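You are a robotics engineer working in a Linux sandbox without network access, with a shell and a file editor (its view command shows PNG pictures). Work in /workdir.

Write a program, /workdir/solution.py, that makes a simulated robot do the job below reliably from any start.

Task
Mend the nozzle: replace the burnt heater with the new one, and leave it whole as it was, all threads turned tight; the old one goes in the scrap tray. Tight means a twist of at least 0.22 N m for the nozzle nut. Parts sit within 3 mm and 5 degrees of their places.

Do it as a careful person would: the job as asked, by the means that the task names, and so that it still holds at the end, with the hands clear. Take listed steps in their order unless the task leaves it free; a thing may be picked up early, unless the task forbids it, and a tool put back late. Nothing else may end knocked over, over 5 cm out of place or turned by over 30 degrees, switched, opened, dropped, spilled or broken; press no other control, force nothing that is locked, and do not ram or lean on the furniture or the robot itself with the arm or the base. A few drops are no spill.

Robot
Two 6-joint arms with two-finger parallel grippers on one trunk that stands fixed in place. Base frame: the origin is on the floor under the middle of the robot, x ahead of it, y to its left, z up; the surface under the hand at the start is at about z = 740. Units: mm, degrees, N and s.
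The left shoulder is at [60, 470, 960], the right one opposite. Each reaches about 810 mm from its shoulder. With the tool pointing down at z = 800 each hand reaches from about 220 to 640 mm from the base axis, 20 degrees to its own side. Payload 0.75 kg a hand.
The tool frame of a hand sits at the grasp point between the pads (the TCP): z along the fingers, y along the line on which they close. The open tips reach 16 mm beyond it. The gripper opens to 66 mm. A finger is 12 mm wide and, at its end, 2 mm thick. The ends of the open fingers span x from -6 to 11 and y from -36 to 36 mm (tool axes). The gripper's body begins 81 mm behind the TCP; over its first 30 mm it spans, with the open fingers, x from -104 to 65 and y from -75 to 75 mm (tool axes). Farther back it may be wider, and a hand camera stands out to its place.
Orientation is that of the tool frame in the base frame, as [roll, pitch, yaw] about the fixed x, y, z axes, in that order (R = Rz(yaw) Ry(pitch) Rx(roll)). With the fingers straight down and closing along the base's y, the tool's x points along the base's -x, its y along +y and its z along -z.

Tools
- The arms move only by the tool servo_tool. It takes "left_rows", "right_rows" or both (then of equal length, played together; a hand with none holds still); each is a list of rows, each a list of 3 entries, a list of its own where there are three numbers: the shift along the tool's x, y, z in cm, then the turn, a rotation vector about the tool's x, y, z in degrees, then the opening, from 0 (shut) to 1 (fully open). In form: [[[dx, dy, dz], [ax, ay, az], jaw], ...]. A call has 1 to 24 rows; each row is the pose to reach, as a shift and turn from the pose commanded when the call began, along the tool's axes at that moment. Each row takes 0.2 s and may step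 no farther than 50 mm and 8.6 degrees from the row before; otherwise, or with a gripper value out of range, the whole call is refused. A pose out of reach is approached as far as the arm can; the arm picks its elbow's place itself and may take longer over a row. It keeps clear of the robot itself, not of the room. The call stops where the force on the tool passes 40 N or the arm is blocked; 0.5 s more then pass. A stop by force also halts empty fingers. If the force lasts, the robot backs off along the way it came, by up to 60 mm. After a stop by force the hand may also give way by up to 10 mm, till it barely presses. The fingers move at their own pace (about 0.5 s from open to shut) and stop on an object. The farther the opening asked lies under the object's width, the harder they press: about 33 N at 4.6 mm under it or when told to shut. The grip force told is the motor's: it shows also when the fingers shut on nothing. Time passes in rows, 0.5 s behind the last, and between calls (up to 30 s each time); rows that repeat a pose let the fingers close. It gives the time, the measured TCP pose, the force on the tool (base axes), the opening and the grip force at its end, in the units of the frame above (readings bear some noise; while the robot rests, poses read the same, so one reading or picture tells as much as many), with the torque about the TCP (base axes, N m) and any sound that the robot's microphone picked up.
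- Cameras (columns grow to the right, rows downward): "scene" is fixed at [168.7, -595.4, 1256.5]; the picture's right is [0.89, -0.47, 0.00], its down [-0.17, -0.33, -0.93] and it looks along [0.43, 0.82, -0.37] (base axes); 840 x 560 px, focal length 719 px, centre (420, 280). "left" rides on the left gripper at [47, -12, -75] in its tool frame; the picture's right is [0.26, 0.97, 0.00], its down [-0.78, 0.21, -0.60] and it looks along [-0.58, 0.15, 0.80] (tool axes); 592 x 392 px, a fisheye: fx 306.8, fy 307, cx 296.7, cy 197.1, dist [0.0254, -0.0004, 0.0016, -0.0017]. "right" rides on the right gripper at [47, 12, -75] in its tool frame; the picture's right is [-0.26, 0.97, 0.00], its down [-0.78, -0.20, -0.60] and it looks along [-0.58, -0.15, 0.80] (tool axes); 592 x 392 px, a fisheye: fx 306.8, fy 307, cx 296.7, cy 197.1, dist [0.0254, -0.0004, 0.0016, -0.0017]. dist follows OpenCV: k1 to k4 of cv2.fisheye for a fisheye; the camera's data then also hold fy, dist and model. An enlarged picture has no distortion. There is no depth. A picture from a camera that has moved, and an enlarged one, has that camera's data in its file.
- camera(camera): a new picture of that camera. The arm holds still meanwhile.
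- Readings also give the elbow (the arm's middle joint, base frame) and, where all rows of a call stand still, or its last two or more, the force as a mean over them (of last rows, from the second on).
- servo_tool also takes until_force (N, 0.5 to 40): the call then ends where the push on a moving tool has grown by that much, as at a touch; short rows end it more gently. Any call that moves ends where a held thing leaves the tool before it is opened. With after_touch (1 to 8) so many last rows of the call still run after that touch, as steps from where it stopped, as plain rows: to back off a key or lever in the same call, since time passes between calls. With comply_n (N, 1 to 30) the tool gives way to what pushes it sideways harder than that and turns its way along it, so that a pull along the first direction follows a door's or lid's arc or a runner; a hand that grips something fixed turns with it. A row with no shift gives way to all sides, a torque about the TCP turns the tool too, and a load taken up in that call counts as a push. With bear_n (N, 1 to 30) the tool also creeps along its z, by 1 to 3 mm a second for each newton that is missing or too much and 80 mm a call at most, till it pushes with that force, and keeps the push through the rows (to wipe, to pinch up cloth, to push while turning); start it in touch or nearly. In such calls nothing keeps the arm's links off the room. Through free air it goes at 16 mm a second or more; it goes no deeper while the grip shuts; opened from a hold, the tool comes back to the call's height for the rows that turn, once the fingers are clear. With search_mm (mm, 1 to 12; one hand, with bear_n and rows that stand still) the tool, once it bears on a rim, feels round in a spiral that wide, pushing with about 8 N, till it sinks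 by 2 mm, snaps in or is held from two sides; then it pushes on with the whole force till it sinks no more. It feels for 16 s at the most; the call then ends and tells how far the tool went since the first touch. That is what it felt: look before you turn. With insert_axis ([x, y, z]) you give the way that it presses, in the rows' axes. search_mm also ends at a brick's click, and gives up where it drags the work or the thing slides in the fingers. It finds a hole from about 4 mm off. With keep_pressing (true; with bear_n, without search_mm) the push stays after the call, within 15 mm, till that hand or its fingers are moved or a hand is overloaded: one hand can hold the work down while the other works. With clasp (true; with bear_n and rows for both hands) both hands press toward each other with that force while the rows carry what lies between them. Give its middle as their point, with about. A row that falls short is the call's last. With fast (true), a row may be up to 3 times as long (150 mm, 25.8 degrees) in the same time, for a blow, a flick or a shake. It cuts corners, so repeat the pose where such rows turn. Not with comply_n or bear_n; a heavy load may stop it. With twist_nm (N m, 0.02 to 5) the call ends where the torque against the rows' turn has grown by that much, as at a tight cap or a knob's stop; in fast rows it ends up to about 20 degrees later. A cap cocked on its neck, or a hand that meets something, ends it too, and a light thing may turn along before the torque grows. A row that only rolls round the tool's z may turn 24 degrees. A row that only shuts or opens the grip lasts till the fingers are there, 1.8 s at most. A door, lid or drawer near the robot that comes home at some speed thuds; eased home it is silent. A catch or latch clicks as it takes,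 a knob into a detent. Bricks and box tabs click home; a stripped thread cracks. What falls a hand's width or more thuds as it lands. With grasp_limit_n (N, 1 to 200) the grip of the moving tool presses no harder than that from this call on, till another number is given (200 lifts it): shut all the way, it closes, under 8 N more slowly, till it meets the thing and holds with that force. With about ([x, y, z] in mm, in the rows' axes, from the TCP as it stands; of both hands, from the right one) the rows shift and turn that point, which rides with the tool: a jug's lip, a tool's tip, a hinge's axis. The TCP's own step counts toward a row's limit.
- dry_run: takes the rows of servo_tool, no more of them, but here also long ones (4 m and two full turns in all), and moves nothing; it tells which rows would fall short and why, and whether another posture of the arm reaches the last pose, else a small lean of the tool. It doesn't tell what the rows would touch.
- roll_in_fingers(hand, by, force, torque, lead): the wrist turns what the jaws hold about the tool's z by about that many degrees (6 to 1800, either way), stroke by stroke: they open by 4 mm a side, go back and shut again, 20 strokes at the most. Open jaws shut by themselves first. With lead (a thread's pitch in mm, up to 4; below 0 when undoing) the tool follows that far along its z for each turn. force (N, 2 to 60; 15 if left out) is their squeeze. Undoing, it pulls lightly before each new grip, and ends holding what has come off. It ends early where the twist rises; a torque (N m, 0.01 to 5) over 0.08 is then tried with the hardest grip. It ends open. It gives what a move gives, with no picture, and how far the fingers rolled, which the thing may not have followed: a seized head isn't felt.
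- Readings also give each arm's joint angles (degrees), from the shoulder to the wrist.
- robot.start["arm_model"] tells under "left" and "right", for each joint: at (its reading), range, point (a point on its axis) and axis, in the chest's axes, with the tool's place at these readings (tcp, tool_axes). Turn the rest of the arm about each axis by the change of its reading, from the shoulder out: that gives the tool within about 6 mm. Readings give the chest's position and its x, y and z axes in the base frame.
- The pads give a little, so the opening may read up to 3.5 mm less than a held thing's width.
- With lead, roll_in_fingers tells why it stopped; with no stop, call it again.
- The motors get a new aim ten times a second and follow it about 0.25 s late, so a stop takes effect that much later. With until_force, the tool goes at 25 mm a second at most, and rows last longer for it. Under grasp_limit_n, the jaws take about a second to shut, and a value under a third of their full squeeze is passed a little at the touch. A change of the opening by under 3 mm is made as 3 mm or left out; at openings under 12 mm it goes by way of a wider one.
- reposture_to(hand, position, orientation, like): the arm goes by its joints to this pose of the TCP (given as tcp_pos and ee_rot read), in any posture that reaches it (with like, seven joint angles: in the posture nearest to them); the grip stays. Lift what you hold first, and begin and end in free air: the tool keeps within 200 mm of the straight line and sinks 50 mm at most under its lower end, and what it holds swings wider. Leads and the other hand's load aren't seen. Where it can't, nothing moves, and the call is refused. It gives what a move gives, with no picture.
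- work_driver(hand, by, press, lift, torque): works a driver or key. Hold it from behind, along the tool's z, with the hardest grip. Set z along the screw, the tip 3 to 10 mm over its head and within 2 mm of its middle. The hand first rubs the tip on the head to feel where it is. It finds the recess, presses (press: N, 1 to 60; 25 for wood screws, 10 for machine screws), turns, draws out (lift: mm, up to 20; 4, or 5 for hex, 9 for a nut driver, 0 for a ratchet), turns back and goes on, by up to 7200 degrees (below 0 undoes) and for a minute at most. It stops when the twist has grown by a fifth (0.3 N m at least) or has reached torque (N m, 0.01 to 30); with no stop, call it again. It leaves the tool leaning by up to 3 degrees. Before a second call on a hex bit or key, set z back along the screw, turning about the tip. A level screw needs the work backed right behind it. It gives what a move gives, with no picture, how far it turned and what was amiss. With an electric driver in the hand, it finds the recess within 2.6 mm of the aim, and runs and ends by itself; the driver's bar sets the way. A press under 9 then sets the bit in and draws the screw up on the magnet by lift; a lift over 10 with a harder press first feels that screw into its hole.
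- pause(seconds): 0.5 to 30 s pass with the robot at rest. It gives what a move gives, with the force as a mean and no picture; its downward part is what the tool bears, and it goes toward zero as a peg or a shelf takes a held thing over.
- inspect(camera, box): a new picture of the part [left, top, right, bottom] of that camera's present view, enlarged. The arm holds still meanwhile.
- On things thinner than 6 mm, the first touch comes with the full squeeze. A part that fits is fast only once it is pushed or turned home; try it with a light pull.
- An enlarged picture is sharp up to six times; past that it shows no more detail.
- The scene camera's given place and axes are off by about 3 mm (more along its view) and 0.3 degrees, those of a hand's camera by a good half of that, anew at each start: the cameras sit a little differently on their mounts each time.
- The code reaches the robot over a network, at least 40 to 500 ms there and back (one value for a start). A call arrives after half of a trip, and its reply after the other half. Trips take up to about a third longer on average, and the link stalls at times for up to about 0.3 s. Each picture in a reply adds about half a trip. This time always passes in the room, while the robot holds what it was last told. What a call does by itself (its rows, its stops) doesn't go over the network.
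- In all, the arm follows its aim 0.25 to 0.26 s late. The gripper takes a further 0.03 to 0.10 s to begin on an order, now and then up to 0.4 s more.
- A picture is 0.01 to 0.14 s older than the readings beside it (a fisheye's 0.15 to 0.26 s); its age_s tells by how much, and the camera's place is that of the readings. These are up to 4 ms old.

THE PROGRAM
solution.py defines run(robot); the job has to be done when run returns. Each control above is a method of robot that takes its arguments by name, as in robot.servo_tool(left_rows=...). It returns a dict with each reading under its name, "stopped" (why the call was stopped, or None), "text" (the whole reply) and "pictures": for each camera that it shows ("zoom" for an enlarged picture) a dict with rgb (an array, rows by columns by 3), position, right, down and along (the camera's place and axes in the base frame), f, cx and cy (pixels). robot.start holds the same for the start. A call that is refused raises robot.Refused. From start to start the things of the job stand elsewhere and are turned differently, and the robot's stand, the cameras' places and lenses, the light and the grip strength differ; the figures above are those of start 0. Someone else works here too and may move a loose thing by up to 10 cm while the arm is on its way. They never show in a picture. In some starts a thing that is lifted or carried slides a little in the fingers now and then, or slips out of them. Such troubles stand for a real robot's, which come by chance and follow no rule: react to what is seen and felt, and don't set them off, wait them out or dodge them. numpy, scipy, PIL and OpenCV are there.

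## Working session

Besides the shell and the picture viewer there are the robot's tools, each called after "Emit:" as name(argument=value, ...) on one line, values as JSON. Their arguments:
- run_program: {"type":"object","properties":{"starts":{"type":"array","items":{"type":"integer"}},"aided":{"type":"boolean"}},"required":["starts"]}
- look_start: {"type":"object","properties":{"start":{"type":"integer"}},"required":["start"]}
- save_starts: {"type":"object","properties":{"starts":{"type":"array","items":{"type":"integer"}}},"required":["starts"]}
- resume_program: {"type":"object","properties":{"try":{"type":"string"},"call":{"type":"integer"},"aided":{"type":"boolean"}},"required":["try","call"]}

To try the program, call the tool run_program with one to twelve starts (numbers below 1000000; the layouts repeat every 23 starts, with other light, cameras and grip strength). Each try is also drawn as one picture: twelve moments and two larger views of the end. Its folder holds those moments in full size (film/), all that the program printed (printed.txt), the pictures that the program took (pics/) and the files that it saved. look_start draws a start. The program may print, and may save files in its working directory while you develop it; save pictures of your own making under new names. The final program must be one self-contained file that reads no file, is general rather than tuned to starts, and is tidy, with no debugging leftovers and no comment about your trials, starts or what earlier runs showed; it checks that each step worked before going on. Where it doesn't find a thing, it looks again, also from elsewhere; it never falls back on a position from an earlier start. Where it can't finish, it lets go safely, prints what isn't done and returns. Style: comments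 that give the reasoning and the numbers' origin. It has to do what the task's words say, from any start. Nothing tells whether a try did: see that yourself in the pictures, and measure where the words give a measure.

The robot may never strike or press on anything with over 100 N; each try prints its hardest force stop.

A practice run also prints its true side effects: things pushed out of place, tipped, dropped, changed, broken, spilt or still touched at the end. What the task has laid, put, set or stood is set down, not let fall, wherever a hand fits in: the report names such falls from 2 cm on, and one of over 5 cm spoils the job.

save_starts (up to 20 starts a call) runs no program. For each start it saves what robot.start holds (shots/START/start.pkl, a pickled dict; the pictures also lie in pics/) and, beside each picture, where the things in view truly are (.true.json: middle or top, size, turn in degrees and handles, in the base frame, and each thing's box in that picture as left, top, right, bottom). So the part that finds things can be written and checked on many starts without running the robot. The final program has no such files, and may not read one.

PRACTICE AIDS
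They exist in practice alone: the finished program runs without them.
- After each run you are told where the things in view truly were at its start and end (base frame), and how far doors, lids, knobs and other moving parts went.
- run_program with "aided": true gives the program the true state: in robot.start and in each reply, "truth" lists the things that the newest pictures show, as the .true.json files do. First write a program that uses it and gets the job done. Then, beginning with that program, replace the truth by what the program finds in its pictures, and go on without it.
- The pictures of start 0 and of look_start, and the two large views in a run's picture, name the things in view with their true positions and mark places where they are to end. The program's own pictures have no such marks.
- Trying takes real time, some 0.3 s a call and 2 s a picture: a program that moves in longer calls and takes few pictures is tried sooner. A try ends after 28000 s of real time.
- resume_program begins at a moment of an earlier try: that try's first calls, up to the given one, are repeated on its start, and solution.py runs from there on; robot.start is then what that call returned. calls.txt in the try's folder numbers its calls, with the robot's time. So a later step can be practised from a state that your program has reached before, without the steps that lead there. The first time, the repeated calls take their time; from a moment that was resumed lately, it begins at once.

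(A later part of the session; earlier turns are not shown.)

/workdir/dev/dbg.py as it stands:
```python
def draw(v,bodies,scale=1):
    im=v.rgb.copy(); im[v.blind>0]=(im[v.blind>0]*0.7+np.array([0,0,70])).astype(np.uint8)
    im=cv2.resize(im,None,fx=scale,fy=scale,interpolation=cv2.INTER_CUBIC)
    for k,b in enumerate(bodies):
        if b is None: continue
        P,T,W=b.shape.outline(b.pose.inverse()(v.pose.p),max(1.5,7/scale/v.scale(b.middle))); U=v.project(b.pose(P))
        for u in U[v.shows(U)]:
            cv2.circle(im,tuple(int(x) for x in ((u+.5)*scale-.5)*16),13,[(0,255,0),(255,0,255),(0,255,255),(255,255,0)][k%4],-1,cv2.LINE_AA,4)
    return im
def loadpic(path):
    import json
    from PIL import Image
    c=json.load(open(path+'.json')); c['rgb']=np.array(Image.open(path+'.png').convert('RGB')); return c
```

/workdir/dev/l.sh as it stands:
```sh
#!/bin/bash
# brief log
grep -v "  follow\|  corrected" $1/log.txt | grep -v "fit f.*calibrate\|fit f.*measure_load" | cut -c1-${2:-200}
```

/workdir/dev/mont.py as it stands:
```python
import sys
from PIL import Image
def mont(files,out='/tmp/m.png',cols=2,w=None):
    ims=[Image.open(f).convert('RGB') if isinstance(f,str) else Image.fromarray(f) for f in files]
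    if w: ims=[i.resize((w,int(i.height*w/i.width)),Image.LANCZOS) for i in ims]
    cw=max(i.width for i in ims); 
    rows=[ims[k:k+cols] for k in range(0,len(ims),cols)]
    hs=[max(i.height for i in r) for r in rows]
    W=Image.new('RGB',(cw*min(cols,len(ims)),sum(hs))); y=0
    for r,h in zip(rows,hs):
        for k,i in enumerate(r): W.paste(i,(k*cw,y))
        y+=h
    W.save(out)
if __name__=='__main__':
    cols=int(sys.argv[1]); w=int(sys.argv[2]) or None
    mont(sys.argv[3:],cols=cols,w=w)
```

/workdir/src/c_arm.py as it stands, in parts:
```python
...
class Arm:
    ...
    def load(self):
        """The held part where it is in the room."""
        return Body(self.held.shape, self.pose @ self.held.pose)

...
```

View /workdir/runs/016_start7/film.png

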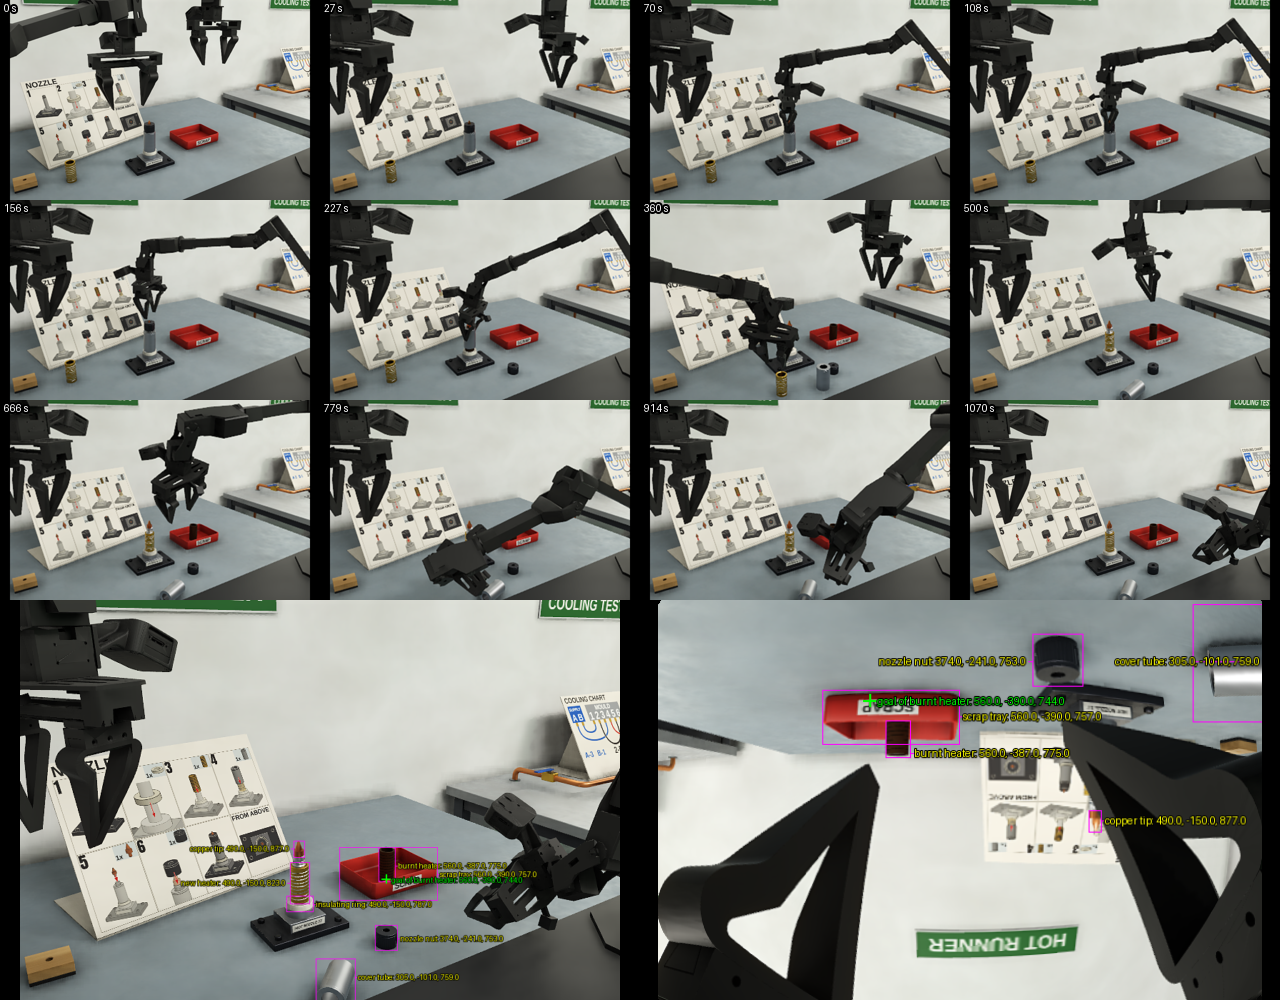

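```bash
cd /workdir && dev/l.sh runs/016_start7 220 | grep -v "fit f.*sight<search.* 0\.[012][0-9] \[" | awk '/on post new heater/{f=1} f' | head -170
```

```text
[442s #186] NOTE on post new heater 51.94
[442s #186] NOTE bring cover tube right tilt 15.00 from [ 325.69 -159.88  776.27] [-0.   -0.01  1.  ] to [ 493.25 -144.58  825.5 ] [0. 0. 1.]
[450s #188] fit f049 sight<examine cover tube 0.60 [ 324.82 -159.42  741.41] axis [ 0.13 -0.36] share 1.00
[450s #188] fit f050 examine<confirm cover tube 0.38 [ 325.29 -159.53  808.04] axis [-0.24  0.24] share 1.00
[456s #190] fit f051 sight<examine cover tube 0.64 [ 325.07 -158.96  741.31] axis [ 0.2  -0.52] share 1.00
[456s #190] fit f052 examine<confirm cover tube 0.13 [ 321.78 -162.64  812.9 ] axis [0.17 0.86] share 1.00
[466s #195]   held [0.89 1.74 2.15] axis [-14.67  -0.23] was [0.95 0.39 0.82] [-15.09  -0.22] opening 37.20
[469s #196] STOPPED stopped in row 6 (right hand): the held thing left the tool; the commanded pose is now the measured one ['left_ft_force: [0.0, -0.3, -0.3]', 'left_opening: 65.8', 'left_gripper_force: 0.0', 'right_ft_
[469s #196] NOTE TROUBLE the right arm was stopped: stopped in row 6 (right hand): the held thing left the tool; the commanded pose is now the measured one
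[479s #203] fit f054 sight<search cover tube 0.48 [389.14 271.24 759.12] axis [-54.42  17.93] share 0.63
[479s #204] fit f055 sight<examine cover tube 0.41 [385.7  260.39 757.53] axis [-54.64  17.25] share 0.63
[479s #204] fit f056 examine<search cover tube 0.37 [317.47 267.6  768.41] axis [ 54.41 -17.95] share 0.71
[479s #205] fit f057 sight<search cover tube 0.41 [ 582.61 -297.09  759.33] axis [21.22 53.22] share 0.57
[479s #206] fit f058 sight<examine cover tube 0.29 [ 594.85 -301.99  750.13] axis [21.63 53.05] share 0.57
[479s #206] fit f059 examine<search cover tube 0.32 [ 616.68 -238.44  749.71] axis [-21.31 -53.18] share 0.66
[479s #208] fit f061 sight<search cover tube 0.58 [ 310.82 -135.66  757.45] axis [-19.97  53.7 ] share 1.00
[479s #209] fit f062 sight<examine cover tube 0.60 [ 311.37 -135.34  755.21] axis [-20.25  53.58] share 1.00
[479s #209] fit f063 examine<search cover tube 0.52 [287.32 -72.89 758.3 ] axis [ 20.03 -53.68] share 1.00
[479s #212] fit f066 sight<search cover tube 0.48 [388.91 270.97 759.07] axis [-54.38  18.04] share 0.63
[479s #213] fit f067 sight<examine cover tube 0.41 [386.59 263.54 754.7 ] axis [-54.62  17.3 ] share 0.63
[479s #213] fit f068 examine<search cover tube 0.36 [322.15 282.32 756.15] axis [ 54.53 -17.59] share 0.71
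[479s #214] fit f069 sight<search cover tube 0.34 [689.88 -11.16 759.18] axis [51.74 24.62] share 1.00
[479s #215] fit f070 sight<examine cover tube 0.34 [673.96 -14.68 776.94] axis [51.89 23.08] share 1.00
[479s #215] fit f071 examine<search cover tube 0.36 [732.43  11.34 768.13] axis [-51.83 -23.03] share 1.00
[479s #216] fit f072 sight<search cover tube 0.43 [672.5  -22.01 758.49] axis [-9.89 56.44] share 0.67
[479s #217] fit f073 sight<examine cover tube 0.40 [682.13 -17.22 750.19] axis [-15.14  55.14] share 1.00
[479s #217] fit f074 examine<search cover tube 0.47 [663.63  47.16 755.15] axis [ 15.11 -55.15] share 1.00
[519s #222] NOTE bring cover tube right tilt 42.00 from [ 299.53 -104.01  756.01] [-0.35  0.94  0.02] to [ 398.32 -334.68  773.5 ] [0. 0. 1.]
[533s #226] fit f076 sight<examine cover tube 0.72 [ 310.51 -142.86  762.43] axis [-20.09  53.65] share 1.00
[533s #226] fit f077 examine<confirm cover tube 0.54 [286.9  -79.82 763.19] axis [ 20.1  -53.65] share 1.00
[537s #228] fit f078 sight<examine cover tube 0.75 [ 311.77 -142.48  762.47] axis [-20.2   53.61] share 1.00
[537s #228] fit f079 examine<confirm cover tube 0.54 [288.06 -79.55 763.23] axis [ 20.2  -53.61] share 1.00
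[542s #229] TEXT ["right hand out of reach, approached as far as the arm can: row 8 (row 8: the arm would meet the robot's body; short by 14.0 mm and 1.0 degrees)"]
[545s #230] TEXT ["right hand out of reach, approached as far as the arm can: row 8 (row 8: the arm would meet the robot's body; short by 8.0 mm and 0.0 degrees)"]
[548s #231] TEXT ["right hand out of reach, approached as far as the arm can: row 13 (row 13: the arm would meet the robot's body; short by 4.0 mm and 0.0 degrees)"]
[553s #232] TEXT ["right hand out of reach, approached as far as the arm can: row 19 (row 19: the arm would meet the robot's body; short by 6.0 mm and 0.0 degrees)"]
[559s #234] TEXT ["right hand out of reach, approached as far as the arm can: row 22 (row 22: the arm would meet the robot's body; short by 5.0 mm and 0.0 degrees)"]
[567s #237] TEXT ["right hand out of reach, approached as far as the arm can: row 2 (row 2: the arm would meet the robot's body; short by 6.0 mm and 0.0 degrees)"]
[575s #239] TEXT ["right hand out of reach, approached as far as the arm can: row 5 (row 5: the arm would meet the robot's body; short by 4.0 mm and 0.0 degrees)"]
[576s #240] NOTE TROUBLE the fingers closed to 0 mm and missed the cover tube
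[581s #243] TEXT ['right hand out of reach, approached as far as the arm can: row 2 (row 2: the arm is stretched; short by 47.0 mm and 2.0 degrees)']
[583s #245] TEXT ['right hand out of reach, approached as far as the arm can: row 1 (row 1: joint 5 at its end (1 is at the shoulder); short by 5.0 mm and 3.0 degrees)']
[591s #252] fit f083 sight<search cover tube 0.64 [ 308.76 -141.71  758.6 ] axis [-20.65  53.45] share 1.00
[591s #253] fit f084 sight<examine cover tube 0.61 [ 309.12 -141.97  757.9 ] axis [-20.65  53.44] share 1.00
[591s #253] fit f085 examine<search cover tube 0.44 [281.85 -77.5  762.13] axis [ 20.91 -53.34] share 1.00
[591s #254] fit f086 sight<search cover tube 0.30 [ 428.64 -183.86  760.56] axis [57.29  0.41] share 0.63
[591s #255] fit f087 sight<examine cover tube 0.31 [ 440.99 -190.78  751.63] axis [56.21 -6.47] share 0.71
[591s #255] fit f088 examine<search cover tube 0.32 [ 507.   -204.87  732.52] axis [-52.48  13.7 ] share 0.86
[591s #256] fit f089 sight<search cover tube 0.47 [657.74 -25.44 759.16] axis [-6.06 56.97] share 0.71
[591s #257] fit f090 sight<examine cover tube 0.57 [676.58 -24.79 742.63] axis [-6.49 56.85] share 1.00
[591s #257] fit f091 examine<search cover tube 0.50 [670.33  41.93 738.36] axis [  6.53 -56.84] share 1.00
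[591s #258] fit f092 sight<search cover tube 0.38 [649.22 -99.21 760.78] axis [57.18 -3.59] share 1.00
[591s #259] fit f093 sight<examine cover tube 0.36 [652.13 -98.75 762.6 ] axis [57.05 -4.44] share 1.00
[591s #259] fit f094 examine<search cover tube 0.36 [ 717.69 -103.71  759.81] axis [-57.1    4.24] share 1.00
[591s #260] fit f095 sight<search cover tube 0.30 [ 472.45 -140.8   757.47] axis [ 1.14 57.28] share 0.81
[591s #262] fit f097 sight<search cover tube 0.36 [190.77 -56.95 759.04] axis [ 0.67 57.29] share 0.60
[591s #263] fit f098 sight<examine cover tube 0.22 [189.64 -50.71 761.75] axis [ 0.51 57.29] share 1.00
[591s #263] fit f099 examine<search cover tube 0.22 [188.64  15.05 765.69] axis [ -1.92 -57.2 ] share 1.00
[673s #282] NOTE bring cover tube right tilt 42.00 from [ 297.04 -110.72  758.1 ] [-0.36  0.93  0.01] to [ 398.32 -334.68  773.5 ] [0. 0. 1.]
[680s #284] TEXT ['right hand out of reach, approached as far as the arm can: row 4 (row 4: joint 5 at its end (1 is at the shoulder); short by 3.0 mm and 3.0 degrees)']
[680s #285] fit f100 sight<examine cover tube 0.69 [ 297.98 -148.14  760.77] axis [-19.31  53.94] share 0.60
[680s #285] fit f101 examine<confirm cover tube 0.53 [275.43 -84.61 761.64] axis [ 19.14 -54.  ] share 0.65
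[683s #286] TEXT ['right hand out of reach, approached as far as the arm can: row 1 (row 1: joint 5 at its end (1 is at the shoulder); short by 38.0 mm and 3.0 degrees)']
[683s #287] fit f102 sight<examine cover tube 0.18 [ 299.03 -155.29  751.96] axis [-18.72  54.08] share 0.36
[683s #287] fit f103 examine<confirm cover tube 0.30 [ 280.91 -109.28  742.57] axis [ 17.82 -53.96] share 0.54
[683s #287] NOTE TROUBLE the cover tube is not where it was
[686s #288] TEXT ['right hand out of reach, approached as far as the arm can: row 1 (row 1: joint 5 at its end (1 is at the shoulder); short by 43.0 mm and 7.0 degrees)']
[696s #293] fit f105 sight<search cover tube 0.37 [ 212.27 -171.14  759.1 ] axis [ 0.03 57.3 ] share 0.62
[696s #294] fit f106 sight<examine cover tube 0.24 [ 200.66 -161.8   774.14] axis [ 1.73 57.23] share 0.97
[696s #294] fit f107 examine<search cover tube 0.25 [196.4  -94.5  779.78] axis [ -0.76 -57.28] share 0.96
[696s #298] fit f111 sight<search cover tube 0.66 [ 311.06 -138.8   754.63] axis [-21.13  53.26] share 1.00
[696s #299] fit f112 sight<examine cover tube 0.62 [ 311.49 -138.85  754.29] axis [-21.22  53.22] share 1.00
[696s #299] fit f113 examine<search cover tube 0.50 [286.33 -76.14 755.11] axis [ 20.83 -53.37] share 1.00
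[696s #300] fit f114 sight<search cover tube 0.30 [ 468.64 -401.12  759.3 ] axis [33.   46.84] share 0.64
[696s #301] fit f115 sight<search cover tube 0.35 [ 670.22 -240.31  759.39] axis [-12.08  56.01] share 0.63
[696s #302] fit f116 sight<examine cover tube 0.46 [ 710.29 -242.93  739.89] axis [-7.29 56.79] share 1.00
[696s #302] fit f117 examine<search cover tube 0.43 [ 696.71 -175.83  739.54] axis [  7.71 -56.75] share 1.00
[696s #304] fit f119 sight<search cover tube 0.46 [629.48 -29.46 758.95] axis [-12.85  55.84] share 0.60
[696s #305] fit f120 sight<examine cover tube 0.54 [674.95 -17.08 746.04] axis [-14.88  55.29] share 1.00
[696s #305] fit f121 examine<search cover tube 0.53 [677.68  51.15 739.16] axis [ 14.91 -55.3 ] share 1.00
[759s #319] NOTE bring cover tube right tilt 42.00 from [ 299.09 -107.73  754.62] [-0.37  0.93  0.01] to [ 398.32 -334.68  773.5 ] [0. 0. 1.]
[768s #321] TEXT ['right hand out of reach, approached as far as the arm can: row 10 (row 10: joint 5 at its end (1 is at the shoulder); short by 3.0 mm and 5.0 degrees)']
[770s #323] fit f122 sight<examine cover tube 0.69 [ 305.66 -142.65  766.55] axis [-19.13  54.  ] share 1.00
[770s #323] fit f123 examine<confirm cover tube 0.48 [283.17 -79.27 767.19] axis [ 19.19 -53.98] share 1.00
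[773s #324] TEXT ['right hand out of reach, approached as far as the arm can: row 3 (row 3: joint 2 at its end (1 is at the shoulder); short by 23.0 mm and 5.0 degrees)']
[773s #325] fit f124 sight<examine cover tube 0.73 [ 300.69 -142.34  768.73] axis [-18.46  54.24] share 1.00
[773s #325] fit f125 examine<confirm cover tube 0.53 [278.97 -78.68 769.49] axis [ 18.51 -54.22] share 1.00
[776s #326] TEXT ['right hand out of reach, approached as far as the arm can: row 1 (row 1: joint 2, 5 at its end (1 is at the shoulder); short by 17.0 mm and 5.0 degrees)']
[781s #328] TEXT ['right hand out of reach, approached as far as the arm can: row 3 (row 3: joint 2, 5 at its end (1 is at the shoulder); short by 26.0 mm and 4.0 degrees)']
[784s #330] TEXT ['right hand out of reach, approached as far as the arm can: row 1 (row 1: joint 2, 5 at its end (1 is at the shoulder); short by 30.0 mm and 5.0 degrees)']
[807s #336] STOPPED stopped in row 10 (right hand): the force on the tool passed its limit at 42 N (the readings are from after the stop); the commanded pose is now the measured one ['left_ft_force: [0.0, -0.3, 0.1]', 'l
[807s #336] NOTE TROUBLE the right arm was stopped: stopped in row 10 (right hand): the force on the tool passed its limit at 42 N (the readings are from after the stop); the commanded pose is now the measured one
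[825s #342] NOTE bring cover tube right tilt 42.00 from [ 289.9  -110.63  769.13] [-0.32  0.95  0.01] to [ 398.32 -334.68  773.5 ] [0. 0. 1.]
[839s #346] fit f126 sight<examine cover tube 0.68 [ 318.31 -129.51  760.85] axis [-38.5   42.39] share 1.00
[839s #346] fit f127 examine<confirm cover tube 0.47 [273.09 -80.16 762.58] axis [ 38.71 -42.22] share 1.00
[844s #347] TEXT ["right hand out of reach, approached as far as the arm can: row 10 (row 10: the arm would meet the robot's body; short by 4.0 mm and 2.0 degrees)"]
[844s #348] fit f128 sight<examine cover tube 0.71 [ 320.73 -127.14  761.83] axis [-38.84  42.1 ] share 1.00
[844s #348] fit f129 examine<confirm cover tube 0.50 [275.15 -77.74 763.39] axis [ 38.85 -42.09] share 1.00
[849s #349] TEXT ["right hand out of reach, approached as far as the arm can: row 9 (row 9: the arm would meet the robot's body; short by 6.0 mm and 1.0 degrees)"]
[852s #350] TEXT ["right hand out of reach, approached as far as the arm can: row 13 (row 13: the arm would meet the robot's body; short by 6.0 mm and 1.0 degrees)"]
[857s #351] TEXT ["right hand out of reach, approached as far as the arm can: row 20 (row 20: the arm would meet the robot's body; short by 8.0 mm and 1.0 degrees)"]
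[860s #353] TEXT ['right hand out of reach, approached as far as the arm can: row 5 (row 5: joint 5 at its end (1 is at the shoulder); short by 22.0 mm and 5.0 degrees)']
[863s #355] TEXT ['right hand out of reach, approached as far as the arm can: row 1 (row 1: joint 5 at its end (1 is at the shoulder); short by 30.0 mm and 5.0 degrees)']
[867s #356] TEXT ["right hand out of reach, approached as far as the arm can: row 20 (row 20: the arm would meet the robot's body; short by 6.0 mm and 1.0 degrees)"]
[874s #358] TEXT ["right hand out of reach, approached as far as the arm can: row 21 (row 21: the arm would meet the robot's body; short by 7.0 mm and 1.0 degrees)"]
[876s #360] TEXT ['right hand out of reach, approached as far as the arm can: row 3 (row 3: joint 5 at its end (1 is at the shoulder); short by 4.0 mm and 1.0 degrees)']
[880s #362] NOTE TROUBLE the fingers closed to 0 mm and missed the cover tube
[881s #363] TEXT ['right hand out of reach, approached as far as the arm can: row 1 (row 1: joint 5 at its end (1 is at the shoulder); short by 28.0 mm and 5.0 degrees)']
[882s #364] NOTE TROUBLE a pose is out of reach
[884s #365] TEXT ['right hand out of reach, approached as far as the arm can: row 1 (row 1: joint 5 at its end (1 is at the shoulder); short by 36.0 mm and 3.0 degrees)']
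[892s #370] fit f131 sight<search cover tube 0.55 [ 678.96 -197.98  759.36] axis [ 1.   57.28] share 0.65
[892s #371] fit f132 sight<examine cover tube 0.34 [ 687.79 -198.43  748.23] axis [ 0.87 57.28] share 1.00
[892s #371] fit f133 examine<search cover tube 0.34 [ 687.19 -131.21  747.41] axis [ -1.   -57.28] share 1.00
[892s #372] fit f134 sight<search cover tube 0.54 [ 781.59 -200.39  759.  ] axis [ 1.21 57.28] share 0.62
[892s #373] fit f135 sight<examine cover tube 0.36 [ 768.23 -199.8   765.14] axis [ 1.19 57.28] share 1.00
[892s #373] fit f136 examine<search cover tube 0.38 [ 762.99 -132.58  771.  ] axis [ -0.98 -57.28] share 1.00
[892s #375] fit f138 sight<search cover tube 0.45 [634.6   41.53 757.88] axis [-13.48  55.69] share 1.00
[892s #376] fit f139 sight<examine cover tube 0.47 [633.67  41.18 757.51] axis [-14.61  55.39] share 1.00
[892s #376] fit f140 examine<search cover tube 0.46 [590.25  96.87 768.41] axis [ 16.63 -54.76] share 1.00
[892s #379] fit f143 sight<search cover tube 0.37 [ 639.3  -765.86  754.2 ] axis [56.31 10.56] share 1.00
[892s #380] fit f144 sight<examine cover tube 0.33 [ 642.9  -766.08  754.44] axis [57.19  3.03] share 1.00
[892s #380] fit f145 examine<search cover tube 0.35 [ 731.18 -790.1   744.6 ] axis [-57.25  -0.57] share 1.00
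[892s #382] fit f147 sight<search cover tube 0.41 [ 623.22 -130.02  757.25] axis [ 1.31 57.28] share 0.77
[892s #383] fit f148 sight<examine cover tube 0.45 [ 655.43 -119.56  749.94] axis [-7.42 56.79] share 1.00
[892s #383] fit f149 examine<search cover tube 0.49 [649.3  -52.84 750.77] axis [ 10.45 -56.33] share 1.00
[927s #384] TEXT ["right hand out of reach, approached as far as the arm can: row 19 (row 19: the arm would meet the robot's body; short by 36.0 mm and 6.0 degrees)"]
[935s #387] TEXT ["right hand out of reach, approached as far as the arm can: row 21 (row 21: the arm would meet the robot's body; short by 28.0 mm and 4.0 degrees)"]
[953s #393] TEXT ['right hand out of reach, approached as far as the arm can: row 11 (row 11: joint 6 at its end (1 is at the shoulder); short by 7.0 mm and 3.0 degrees)']
[959s #396] TEXT ['right hand out of reach, approached as far as the arm can: row 5 (row 5: joint 6 at its end (1 is at the shoulder); short by 4.0 mm and 1.0 degrees)']
[966s #399] NOTE TROUBLE the cover tube is out of reach
[979s #404] NOTE TROUBLE the cover tube is out of reach
[993s #409] NOTE TROUBLE the cover tube is out of reach
[1006s #414] NOTE TROUBLE the cover tube is out of reach
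[1019s #419] NOTE TROUBLE the cover tube is out of reach
[1033s #424] NOTE TROUBLE the cover tube is out of reach
[1046s #429] NOTE TROUBLE the cover tube is out of reach
[1059s #434] NOTE TROUBLE the cover tube is out of reach
[1067s #436] TEXT ["right hand out of reach, approached as far as the arm can: row 6 (row 6: the arm would meet the robot's body; short by 7.0 mm and 2.0 degrees)"]
```

```bash
cd /workdir && for s in 11 16 2; do echo "=== $s"; dev/l.sh runs/016_start$s 200 | grep -v "fit f.*sight<search.* 0\.[012][0-9] \[" | grep -B5 -A28 "NOTE TROUBLE" | head -60; done; grep -c TEXT runs/01[456]*/log.txt
```

```text
=== 11
[202s #76]   held [ 0.14 -0.1  -2.05] axis [-15.09   0.21] was [ 0.25 -0.14 -2.22] [-15.04   0.15] opening 32.60
[216s #83] fit f016 sight<examine nozzle nut 0.67 [351.5  164.82 743.2 ] axis [1.17 2.09] share 1.00
[216s #83] fit f017 examine<confirm nozzle nut 0.59 [352.51 165.35 767.32] axis [-1.46 -1.93] share 1.00
[223s #85] NOTE bring cover tube left tilt 15.00 from [487.3  94.6 825.5] [0. 0. 1.] to [349.58  68.56 773.5 ] [0. 0. 1.]
[249s #92] STOPPED stopped in row 14 (left hand): the held thing left the tool; the commanded pose is now the measured one ['left_ft_force: [0.6, 0.4, -2.5]', 'left_opening: 0.0', 'left_gripper_force:
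[249s #92] NOTE TROUBLE the left arm was stopped: stopped in row 14 (left hand): the held thing left the tool; the commanded pose is now the measured one
[260s #99] fit f020 find_on_post<locate cover tube 0.67 [486.81  94.92 792.02] axis [-0.31  0.25] share 1.00
[260s #99] NOTE on post cover tube 52.02
[268s #101] NOTE bring cover tube left tilt 15.00 from [487.3   94.6  825.52] [0. 0. 1.] to [349.58  68.56 773.5 ] [0. 0. 1.]
[292s #109]   held [ 0.5  -0.29  1.14] axis [-15.14  -0.5 ] was [-0.11  0.2   1.88] [-15.64  -0.08] opening 37.70
[299s #111]   held [ 0.5  -0.29  1.09] axis [-15.09  -0.51] was [ 0.5  -0.29  1.14] [-15.14  -0.5 ] opening 37.70
[313s #118] fit f024 sight<examine cover tube 0.63 [351.63  70.45 743.1 ] axis [0.24 0.91] share 1.00
[313s #118] fit f025 examine<confirm cover tube 0.42 [351.35  72.05 811.32] axis [-0.06 -0.95] share 1.00
[326s #122] NOTE bring burnt heater left tilt 15.00 from [487.3  94.6 823. ] [0. 0. 1.] to [357.3  -21.62 771.  ] [0. 0. 1.]
[356s #130]   held [ 1.64 -0.09  1.09] axis [-15.49   0.37] was [1.13 0.22 1.37] [-15.72   0.24] opening 29.20
[363s #132]   held [ 1.55 -0.04  1.21] axis [-15.55   0.42] was [ 1.64 -0.09  1.09] [-15.49   0.37] opening 29.20
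[378s #139] fit f029 sight<examine burnt heater 0.65 [361.62 -21.51 740.55] axis [0.48 0.57] share 1.00
[378s #139] NOTE bring burnt heater right tilt 15.00 from [361.88 -21.2  771.55] [0.01 0.01 1.  ] to [ 560.42 -188.56  775.  ] [0. 0. 1.]
[400s #146] fit f032 sight<examine burnt heater 0.60 [365.26 -16.09 740.89] axis [ 0.51 -0.59] share 1.00
[404s #148] fit f033 sight<examine burnt heater 0.67 [365.41 -16.65 741.05] axis [ 0.15 -0.18] share 1.00
[417s #154]   held [-0.99 -2.57 -0.5 ] axis [-15.46  -0.7 ] was [-0.78 -0.31 -0.33] [-15.37   0.08] opening 29.20
[424s #156]   held [-0.96 -2.51 -0.53] axis [-15.43  -0.6 ] was [-0.99 -2.57 -0.5 ] [-15.46  -0.7 ] opening 29.20
[424s #157] fit f036 sight<examine scrap tray 0.78 [ 558.46 -141.37  739.49] axis [-2.59 -2.22] share 0.67
[442s #164] fit f037 sight<examine burnt heater 0.63 [ 558.4  -138.    746.46] axis [-0.1  -0.34] share 1.00
[442s #165] fit f038 sight<examine scrap tray 0.73 [ 555.97 -143.71  740.81] axis [0.82 0.06] share 0.95
[442s #165] NOTE bring new heater left tilt 15.00 from [419.44 218.96 775.79] [-0.    0.01  1.  ] to [487.3  94.6 823. ] [0. 0. 1.]
[460s #169] fit f039 sight<examine new heater 0.66 [417.37 213.11 742.43] axis [-0.04  1.13] share 1.00
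[464s #171] fit f040 sight<examine new heater 0.69 [414.56 212.44 744.15] axis [-0.21  1.72] share 1.00
[480s #178]   held [-0.88 -0.09  5.35] axis [-16.98   0.75] was [1.   0.56 0.83] [-15.67   0.02] opening 30.00
[487s #180]   held [-0.8  -0.09  5.29] axis [-16.97   0.71] was [-0.88 -0.09  5.35] [-16.98   0.75] opening 30.00
[498s #185]   held [-0.82 -0.08  5.33] axis [-16.98   0.68] was [-0.8  -0.09  5.29] [-16.97   0.71] opening 30.00
[518s #192] NOTE peck new heater 131.50 (-0.2, 0) -6.19 [ -0.33   0.17 125.33]
[519s #194]   held [-0.82 -0.07  5.31] axis [-16.98   0.61] was [-0.82 -0.08  5.33] [-16.98   0.68] opening 30.00
[532s #199] NOTE peck new heater 117.00 (-0.2, 0) -6.33 [ -0.03   0.09 110.7 ]
=== 16
[292s #135] NOTE bring burnt heater right tilt 35.00 from [319.07 156.65 770.77] [-0.   -0.01  1.  ] to [574.91 -66.34 775.  ] [0. 0. 1.]
[311s #141] fit f035 sight<examine burnt heater 0.66 [323.89 156.34 742.57] axis [-0.17 -0.05] share 1.00
[314s #143] fit f036 sight<examine burnt heater 0.70 [323.87 156.38 742.68] axis [-0.17 -0.09] share 1.00
[330s #152]   held [ 0.05  1.96 -0.51] axis [-35.37  -0.09] was [-0.03  0.6  -0.33] [-35.19  -0.11] opening 29.40
[333s #153] STOPPED stopped in row 6 (right hand): the held thing left the tool; the commanded pose is now the measured one ['left_ft_force: [0.4, 0.0, 2.5]', 'left_opening: 65.8', 'left_gripper_force
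[333s #153] NOTE TROUBLE the right arm was stopped: stopped in row 6 (right hand): the held thing left the tool; the commanded pose is now the measured one
[348s #162] fit f038 sight<search burnt heater 0.35 [162.17 157.67 755.16] axis [ 0.93 57.29] share 0.61
[348s #163] fit f039 sight<examine burnt heater 0.25 [164.34 149.06 764.19] axis [ 0.53 57.27] share 1.00
[348s #165] fit f041 sight<search burnt heater 0.32 [430.75 136.71 754.93] axis [57.29  0.36] share 1.00
[348s #166] fit f042 sight<examine burnt heater 0.46 [451.05 117.11 709.81] axis [54.84  6.85] share 1.00
[348s #167] fit f043 sight<search burnt heater 0.55 [446.7  195.14 754.9 ] axis [-0.05 57.29] share 0.84
[348s #168] fit f044 sight<examine burnt heater 0.60 [451.66 194.99 745.94] axis [ 0.74 57.22] share 1.00
[348s #170] fit f046 sight<search burnt heater 0.63 [282.35 175.79 757.54] axis [-31.73  47.71] share 1.00
[348s #171] fit f047 sight<examine burnt heater 0.66 [282.19 175.78 758.49] axis [-31.69  47.73] share 1.00
[348s #172] fit f048 sight<search burnt heater 0.31 [354.77 571.94 740.  ] axis [-0.02  0.01] share 1.00
[348s #173] fit f049 sight<examine burnt heater 0.23 [347.09 563.11 747.9 ] axis [3.76 1.72] share 1.00
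[348s #174] fit f050 sight<search burnt heater 0.36 [736.32  80.65 755.14] axis [28.35 49.79] share 0.57
[348s #175] fit f051 sight<examine burnt heater 0.34 [740.82  76.41 755.23] axis [17.18 54.45] share 1.00
[348s #176] fit f052 sight<search burnt heater 0.36 [749.84 -31.2  755.2 ] axis [21.07 53.28] share 1.00
[348s #177] fit f053 sight<examine burnt heater 0.39 [760.09 -38.59 740.71] axis [21.04 53.29] share 1.00
[348s #178] fit f054 sight<search burnt heater 0.56 [440.5  195.43 756.2 ] axis [-0.1  57.29] share 0.78
[348s #179] fit f055 sight<examine burnt heater 0.60 [442.51 196.04 763.51] axis [ 0.71 57.22] share 1.00
[348s #179] NOTE bring burnt heater left tilt 50.00 from [265.05 201.61 758.18] [-0.55  0.83 -0.01] to [574.93 -34.34 775.  ] [0. 0. 1.]
[378s #181] fit f056 sight<examine burnt heater 0.66 [250.04 234.01 752.44] axis [ 33.12 -46.75] share 1.00
[380s #183] fit f057 sight<examine burnt heater 0.71 [251.82 235.11 752.79] axis [ 33.3  -46.63] share 1.00
[400s #194]   held [-2.01  2.36  6.97] axis [-50.05   0.24] was [-1.71 -1.71  6.55] [-49.84  -0.07] opening 29.10
[410s #197]   held [-2.    2.33  6.96] axis [-49.99   0.31] was [-2.01  2.36  6.97] [-50.05   0.24] opening 29.10
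[410s #198] fit f060 sight<examine scrap tray 0.64 [565.63 -21.35 717.21] axis [-1.41 -1.49] share 0.46
[423s #205] fit f061 sight<examine burnt heater 0.58 [575.56  22.2  746.79] axis [-2.92 -1.93] share 1.00
[423s #206] fit f062 sight<examine scrap tray 0.64 [580.11 -39.35 731.74] axis [-3.02 -2.58] share 0.78
[423s #206] NOTE bring new heater left tilt 15.00 from [574.45 253.82 767.16] [-0.01 -0.    1.  ] to [491.84 200.36 823.  ] [0. 0. 1.]
[431s #208] fit f063 sight<examine new heater 0.65 [579.13 250.31 741.01] axis [-0.88  0.51] share 1.00
[434s #210] fit f064 sight<examine new heater 0.70 [578.51 250.91 741.66] axis [-0.94  0.53] share 1.00
[451s #219]   held [-2.01  2.77  3.32] axis [-18.07   0.96] was [-0.44 -0.2   0.9 ] [-14.88   0.51] opening 29.10
=== 2
[497s #213] fit f050 find_on_post<thread_on new heater 0.57 [ 491.3  -102.66  792.26] axis [-0.04 -0.18] share 1.00
[497s #213] NOTE on post new heater 52.26
[497s #213] NOTE bring cover tube right tilt 15.00 from [ 426.33 -271.93  774.78] [-0.  0.  1.] to [ 490.85 -103.04  825.5 ] [0. 0. 1.]
[508s #215] fit f051 sight<examine cover tube 0.17 [ 472.65 -293.06  752.83] axis [-0.7  -0.42] share 0.80
[508s #215] fit f052 examine<confirm cover tube 0.16 [ 470.55 -293.16  819.73] axis [ 0.68 -0.55] share 0.85
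[508s #215] NOTE TROUBLE the cover tube is not where it was
[512s #223] fit f058 sight<search cover tube 0.66 [ 344.3  -283.88  740.01] axis [-0.05 -0.03] share 1.00
[512s #224] fit f059 sight<examine cover tube 0.71 [ 344.2  -283.71  742.32] axis [-0.23  0.06] share 1.00
[512s #224] fit f060 examine<search cover tube 0.53 [ 343.94 -283.64  809.39] axis [ 0.22 -0.03] share 1.00
[512s #226] fit f062 sight<search cover tube 0.52 [ 825.35 -200.61  760.14] axis [-10.89  56.25] share 1.00
[512s #227] fit f063 sight<examine cover tube 0.58 [ 850.08 -198.05  742.75] axis [-11.9   56.02] share 1.00
[512s #227] fit f064 examine<search cover tube 0.57 [ 832.26 -133.28  747.37] axis [ 11.91 -56.02] share 1.00
[512s #228] fit f065 sight<search cover tube 0.34 [700.66  57.62 760.67] axis [-9.18 56.56] share 1.00
[512s #229] fit f066 sight<examine cover tube 0.32 [693.97  52.49 764.85] axis [-9.42 56.52] share 1.00
[512s #229] fit f067 examine<search cover tube 0.31 [684.02 116.23 764.39] axis [  5.08 -56.93] share 1.00
[512s #230] fit f068 sight<search cover tube 0.51 [ 800.77 -206.    758.66] axis [-10.11  56.4 ] share 1.00
[512s #231] fit f069 sight<examine cover tube 0.42 [ 803.49 -204.18  746.83] axis [-12.23  55.95] share 1.00
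[512s #231] fit f070 examine<search cover tube 0.39 [ 789.75 -138.44  748.47] axis [ 12.22 -55.95] share 1.00
[512s #231] NOTE bring cover tube right tilt 15.00 from [ 344.07 -283.67  775.82] [-0.  0.  1.] to [ 490.85 -103.04  825.5 ] [0. 0. 1.]
[547s #233] fit f071 sight<examine cover tube 0.59 [ 344.29 -287.81  740.61] axis [-0.25  0.47] share 1.00
[547s #233] fit f072 examine<confirm cover tube 0.38 [ 344.23 -287.2   807.46] axis [ 0.13 -0.48] share 1.00
[551s #235] fit f073 sight<examine cover tube 0.64 [ 344.48 -288.67  740.89] axis [-0.52  0.52] share 1.00
[551s #235] fit f074 examine<confirm cover tube 0.40 [ 344.19 -287.89  807.76] axis [ 0.4  -0.59] share 1.00
[565s #242]   held [-0.24  0.44  0.51] axis [-14.75   0.69] was [ 0.62 -0.43  0.18] [-15.23   0.43] opening 37.20
[573s #245]   held [-0.21  0.43  0.51] axis [-14.76   0.68] was [-0.24  0.44  0.51] [-14.75   0.69] opening 37.20
[582s #250]   held [-0.26  0.43  0.57] axis [-14.77   0.66] was [-0.21  0.43  0.51] [-14.76   0.68] opening 37.20
[604s #259] NOTE peck cover tube 114.00 (-0.2, 0) -9.40 [ -1.43  -0.35 104.6 ]
[607s #261]   held [0.45 0.32 0.38] axis [-11.2   -0.02] was [-0.26  0.43  0.57] [-14.77   0.66] opening 36.80
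[629s #270] NOTE peck cover tube 67.50 (-0.2, 0) -9.84 [-0.84 -0.61 57.66]
[631s #271] NOTE seat 1.26
[637s #277] fit f083 find_on_post<thread_on cover tube 0.64 [ 490.64 -103.02  793.62] axis [0.39 0.37] share 1.00
[637s #277] NOTE on post cover tube 53.62
[637s #277] NOTE bring nozzle nut right tilt 15.00 from [ 376.22 -198.57  755.77] [-0.01  0.01  1.  ] to [ 490.85 -103.04  877.5 ] [0. 0. 1.]
[648s #279] fit f084 sight<examine nozzle nut 0.72 [ 377.25 -197.56  741.46] axis [0.01 1.09] share 1.00
runs/014_start1/log.txt:0
runs/014_start10/log.txt:0
runs/014_start13/log.txt:0
runs/014_start14/log.txt:0
runs/014_start17/log.txt:0
runs/014_start3/log.txt:0
runs/014_start7/log.txt:0
runs/014_start8/log.txt:0
runs/015_start1/log.txt:0
runs/015_start10/log.txt:0
runs/015_start11/log.txt:0
runs/015_start4/log.txt:0
runs/015_start6/log.txt:0
runs/015_start7/log.txt:0
runs/015_start8/log.txt:0
runs/015_start9/log.txt:0
runs/016_start11/log.txt:0
runs/016_start12/log.txt:0
runs/016_start15/log.txt:0
runs/016_start16/log.txt:0
runs/016_start18/log.txt:0
runs/016_start19/log.txt:0
runs/016_start2/log.txt:0
runs/016_start7/log.txt:33
```

```bash
cd /workdir && cat dev/off.py; python3 - <<'EOF'
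import pickle
s=pickle.load(open('/workdir/shots/7/start.pkl','rb'))
print({k:v for k,v in s.items() if k not in('pictures','text','truth')})
print(s.get('text'))
EOF
grep -n "reposture\|dry_run" dev/*.py | head
```

```text
"""offline harness"""
import glob, pickle, json, sys
src = ''.join(open(f).read() for f in sorted(glob.glob('/workdir/src/[a-z]_*.py')))
def note(*a): print('NOTE', *a)
exec(compile(src, 'sol', 'exec'))
exec(open('/workdir/dev/dbg.py').read())
np.set_printoptions(precision=2, suppress=True, linewidth=200)
class Fake:
    class Refused(Exception): pass
    def __init__(s, n): s.start = pickle.load(open(f'/workdir/shots/{n}/start.pkl', 'rb'))
def mkjob(n, nozzle, yaw=0):
    job = Job(Fake(n)); job.base = Pose([*nozzle, TABLE], turn(Z, yaw)); job.arm = job.nearest_arm(job.base.p)
    job.loose[TRAY] = standing(TRAY, job.base.p + [70, -240, 0])
    return job
{'stopped': None, 'clock': 0.0, 'left_tcp_pos': [289.7, 18.8, 1043.3], 'left_ee_rot': [179.2, -0.4, 180.0], 'left_ft_force': [0.0, 0.0, 0.0], 'left_torque': [0.01, 0.0, 0.02], 'left_opening': 66.1, 'left_gripper_force': 0.1, 'left_joint angles': [63.0, 34.0, 0.0, 43.0, 0.0, 103.9, 62.9], 'left_elbow': [157.9, 277.0, 1175.8], 'right_tcp_pos': [329.6, -257.8, 1103.5], 'right_ee_rot': [-179.6, -0.3, -180.0], 'right_ft_force': [0.5, 0.3, -0.2], 'right_torque': [0.0, 0.04, 0.0], 'right_opening': 66.1, 'right_gripper_force': 0.1, 'right_joint angles': [38.2, -2.3, 0.0, 84.4, -0.1, 98.4, 38.2], 'right_elbow': [96.9, -439.8, 1261.9], 'chest position': [0.1, -0.0, 960.0], 'chest axes': [[1.0, 0.0, 0.0], [0.0, 1.0, 0.0], [0.0, 0.0, 1.0]], 'arm_model': {'left': {'at': [63.02, 33.97, 0.0, 43.04, 0.02, 103.86, 62.94], 'range': [[-175.0, 175.0], [-104.0, 70.0], [0.0, 0.0], [2.0, 178.0], [-175.0, 175.0], [-105.0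, 126.0], [-175.0, 175.0]], 'point': [[60.0, 470.0, -48.1], [60.0, 470.0, 0.0], [60.0, 470.0, 0.0], [158.4, 276.6, 215.5], [246.8, 102.9, 260.5], [291.0, 16.1, 283.0], [290.3, 17.5, 178.3]], 'axis': [[0.0, 0.0, -1.0], [0.8912, 0.4536, 0.0], [0.0, 0.0, 0.0], [0.8912, 0.4536, 0.0], [-0.442, 0.8684, -0.2249], [0.8912, 0.4536, -0.0003], [0.0071, -0.0133, 0.9999]], 'slides': [False, False, False, False, False, False, False], 'tcp': [289.7, 18.8, 83.3], 'tool_axes': [[-1.0, 0.0006, 0.0063], [0.0007, 0.9999, 0.0133], [-0.0063, 0.0133, -0.9999]]}, 'right': {'at': [38.22, -2.25, 0.0, 84.36, -0.06, 98.4, 38.16], 'range': [[-175.0, 175.0], [-104.0, 70.0], [0.0, 0.0], [2.0, 178.0], [-175.0, 175.0], [-105.0, 126.0], [-175.0, 175.0]], 'point': [[60.0, -470.0, -48.0], [60.0, -470.0, 0.0], [60.0, -470.0, 0.0], [97.5, -440.5, 302.1], [253.1, -317.9, 329.6], [330.9, -256.6, 343.3], [330.3, -257.3, 238.5]], 'axis': [[0.0, 0.0, 1.0], [-0.6187, 0.7856, 0.0], [0.0, 0.0, 0.0], [-0.6187, 0.7856, 0.0], [0.7782, 0.6129, 0.1372], [-0.6186, 0.7857, -0.001], [-0.0064, -0.0064, -1.0]], 'slides': [False, False, False, False, False, False, False], 'tcp': [329.7, -257.9, 143.5], 'tool_axes': [[-1.0, -0.0002, 0.0056], [-0.0002, 1.0, -0.0063], [-0.0056, -0.0064, -1.0]]}}}
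clock: 0.0
left_tcp_pos: [289.7, 18.8, 1043.3]
left_ee_rot: [179.2, -0.4, 180.0]
left_ft_force: [0.0, 0.0, 0.0]
left_torque: [0.01, 0.0, 0.02]
left_opening: 66.1
left_gripper_force: 0.1
left_joint angles: [63.0, 34.0, 0.0, 43.0, 0.0, 103.9, 62.9]
left_elbow: [157.9, 277.0, 1175.8]
right_tcp_pos: [329.6, -257.8, 1103.5]
right_ee_rot: [-179.6, -0.3, -180.0]
right_ft_force: [0.5, 0.3, -0.2]
right_torque: [0.0, 0.04, 0.0]
right_opening: 66.1
right_gripper_force: 0.1
right_joint angles: [38.2, -2.3, 0.0, 84.4, -0.1, 98.4, 38.2]
right_elbow: [96.9, -439.8, 1261.9]
chest position: [0.1, -0.0, 960.0]
chest axes: [[1.0, 0.0, 0.0], [0.0, 1.0, 0.0], [0.0, 0.0, 1.0]]
```

```bash
cd /workdir && python3 dev/mont.py 4 480 $(for s in 0 1 2 3 4 5 6 7 8 9 10 11 12 13 14 15 16 17 18 19; do echo shots/$s/pics/000_scene.png; done)
```

```text
(no output)
```

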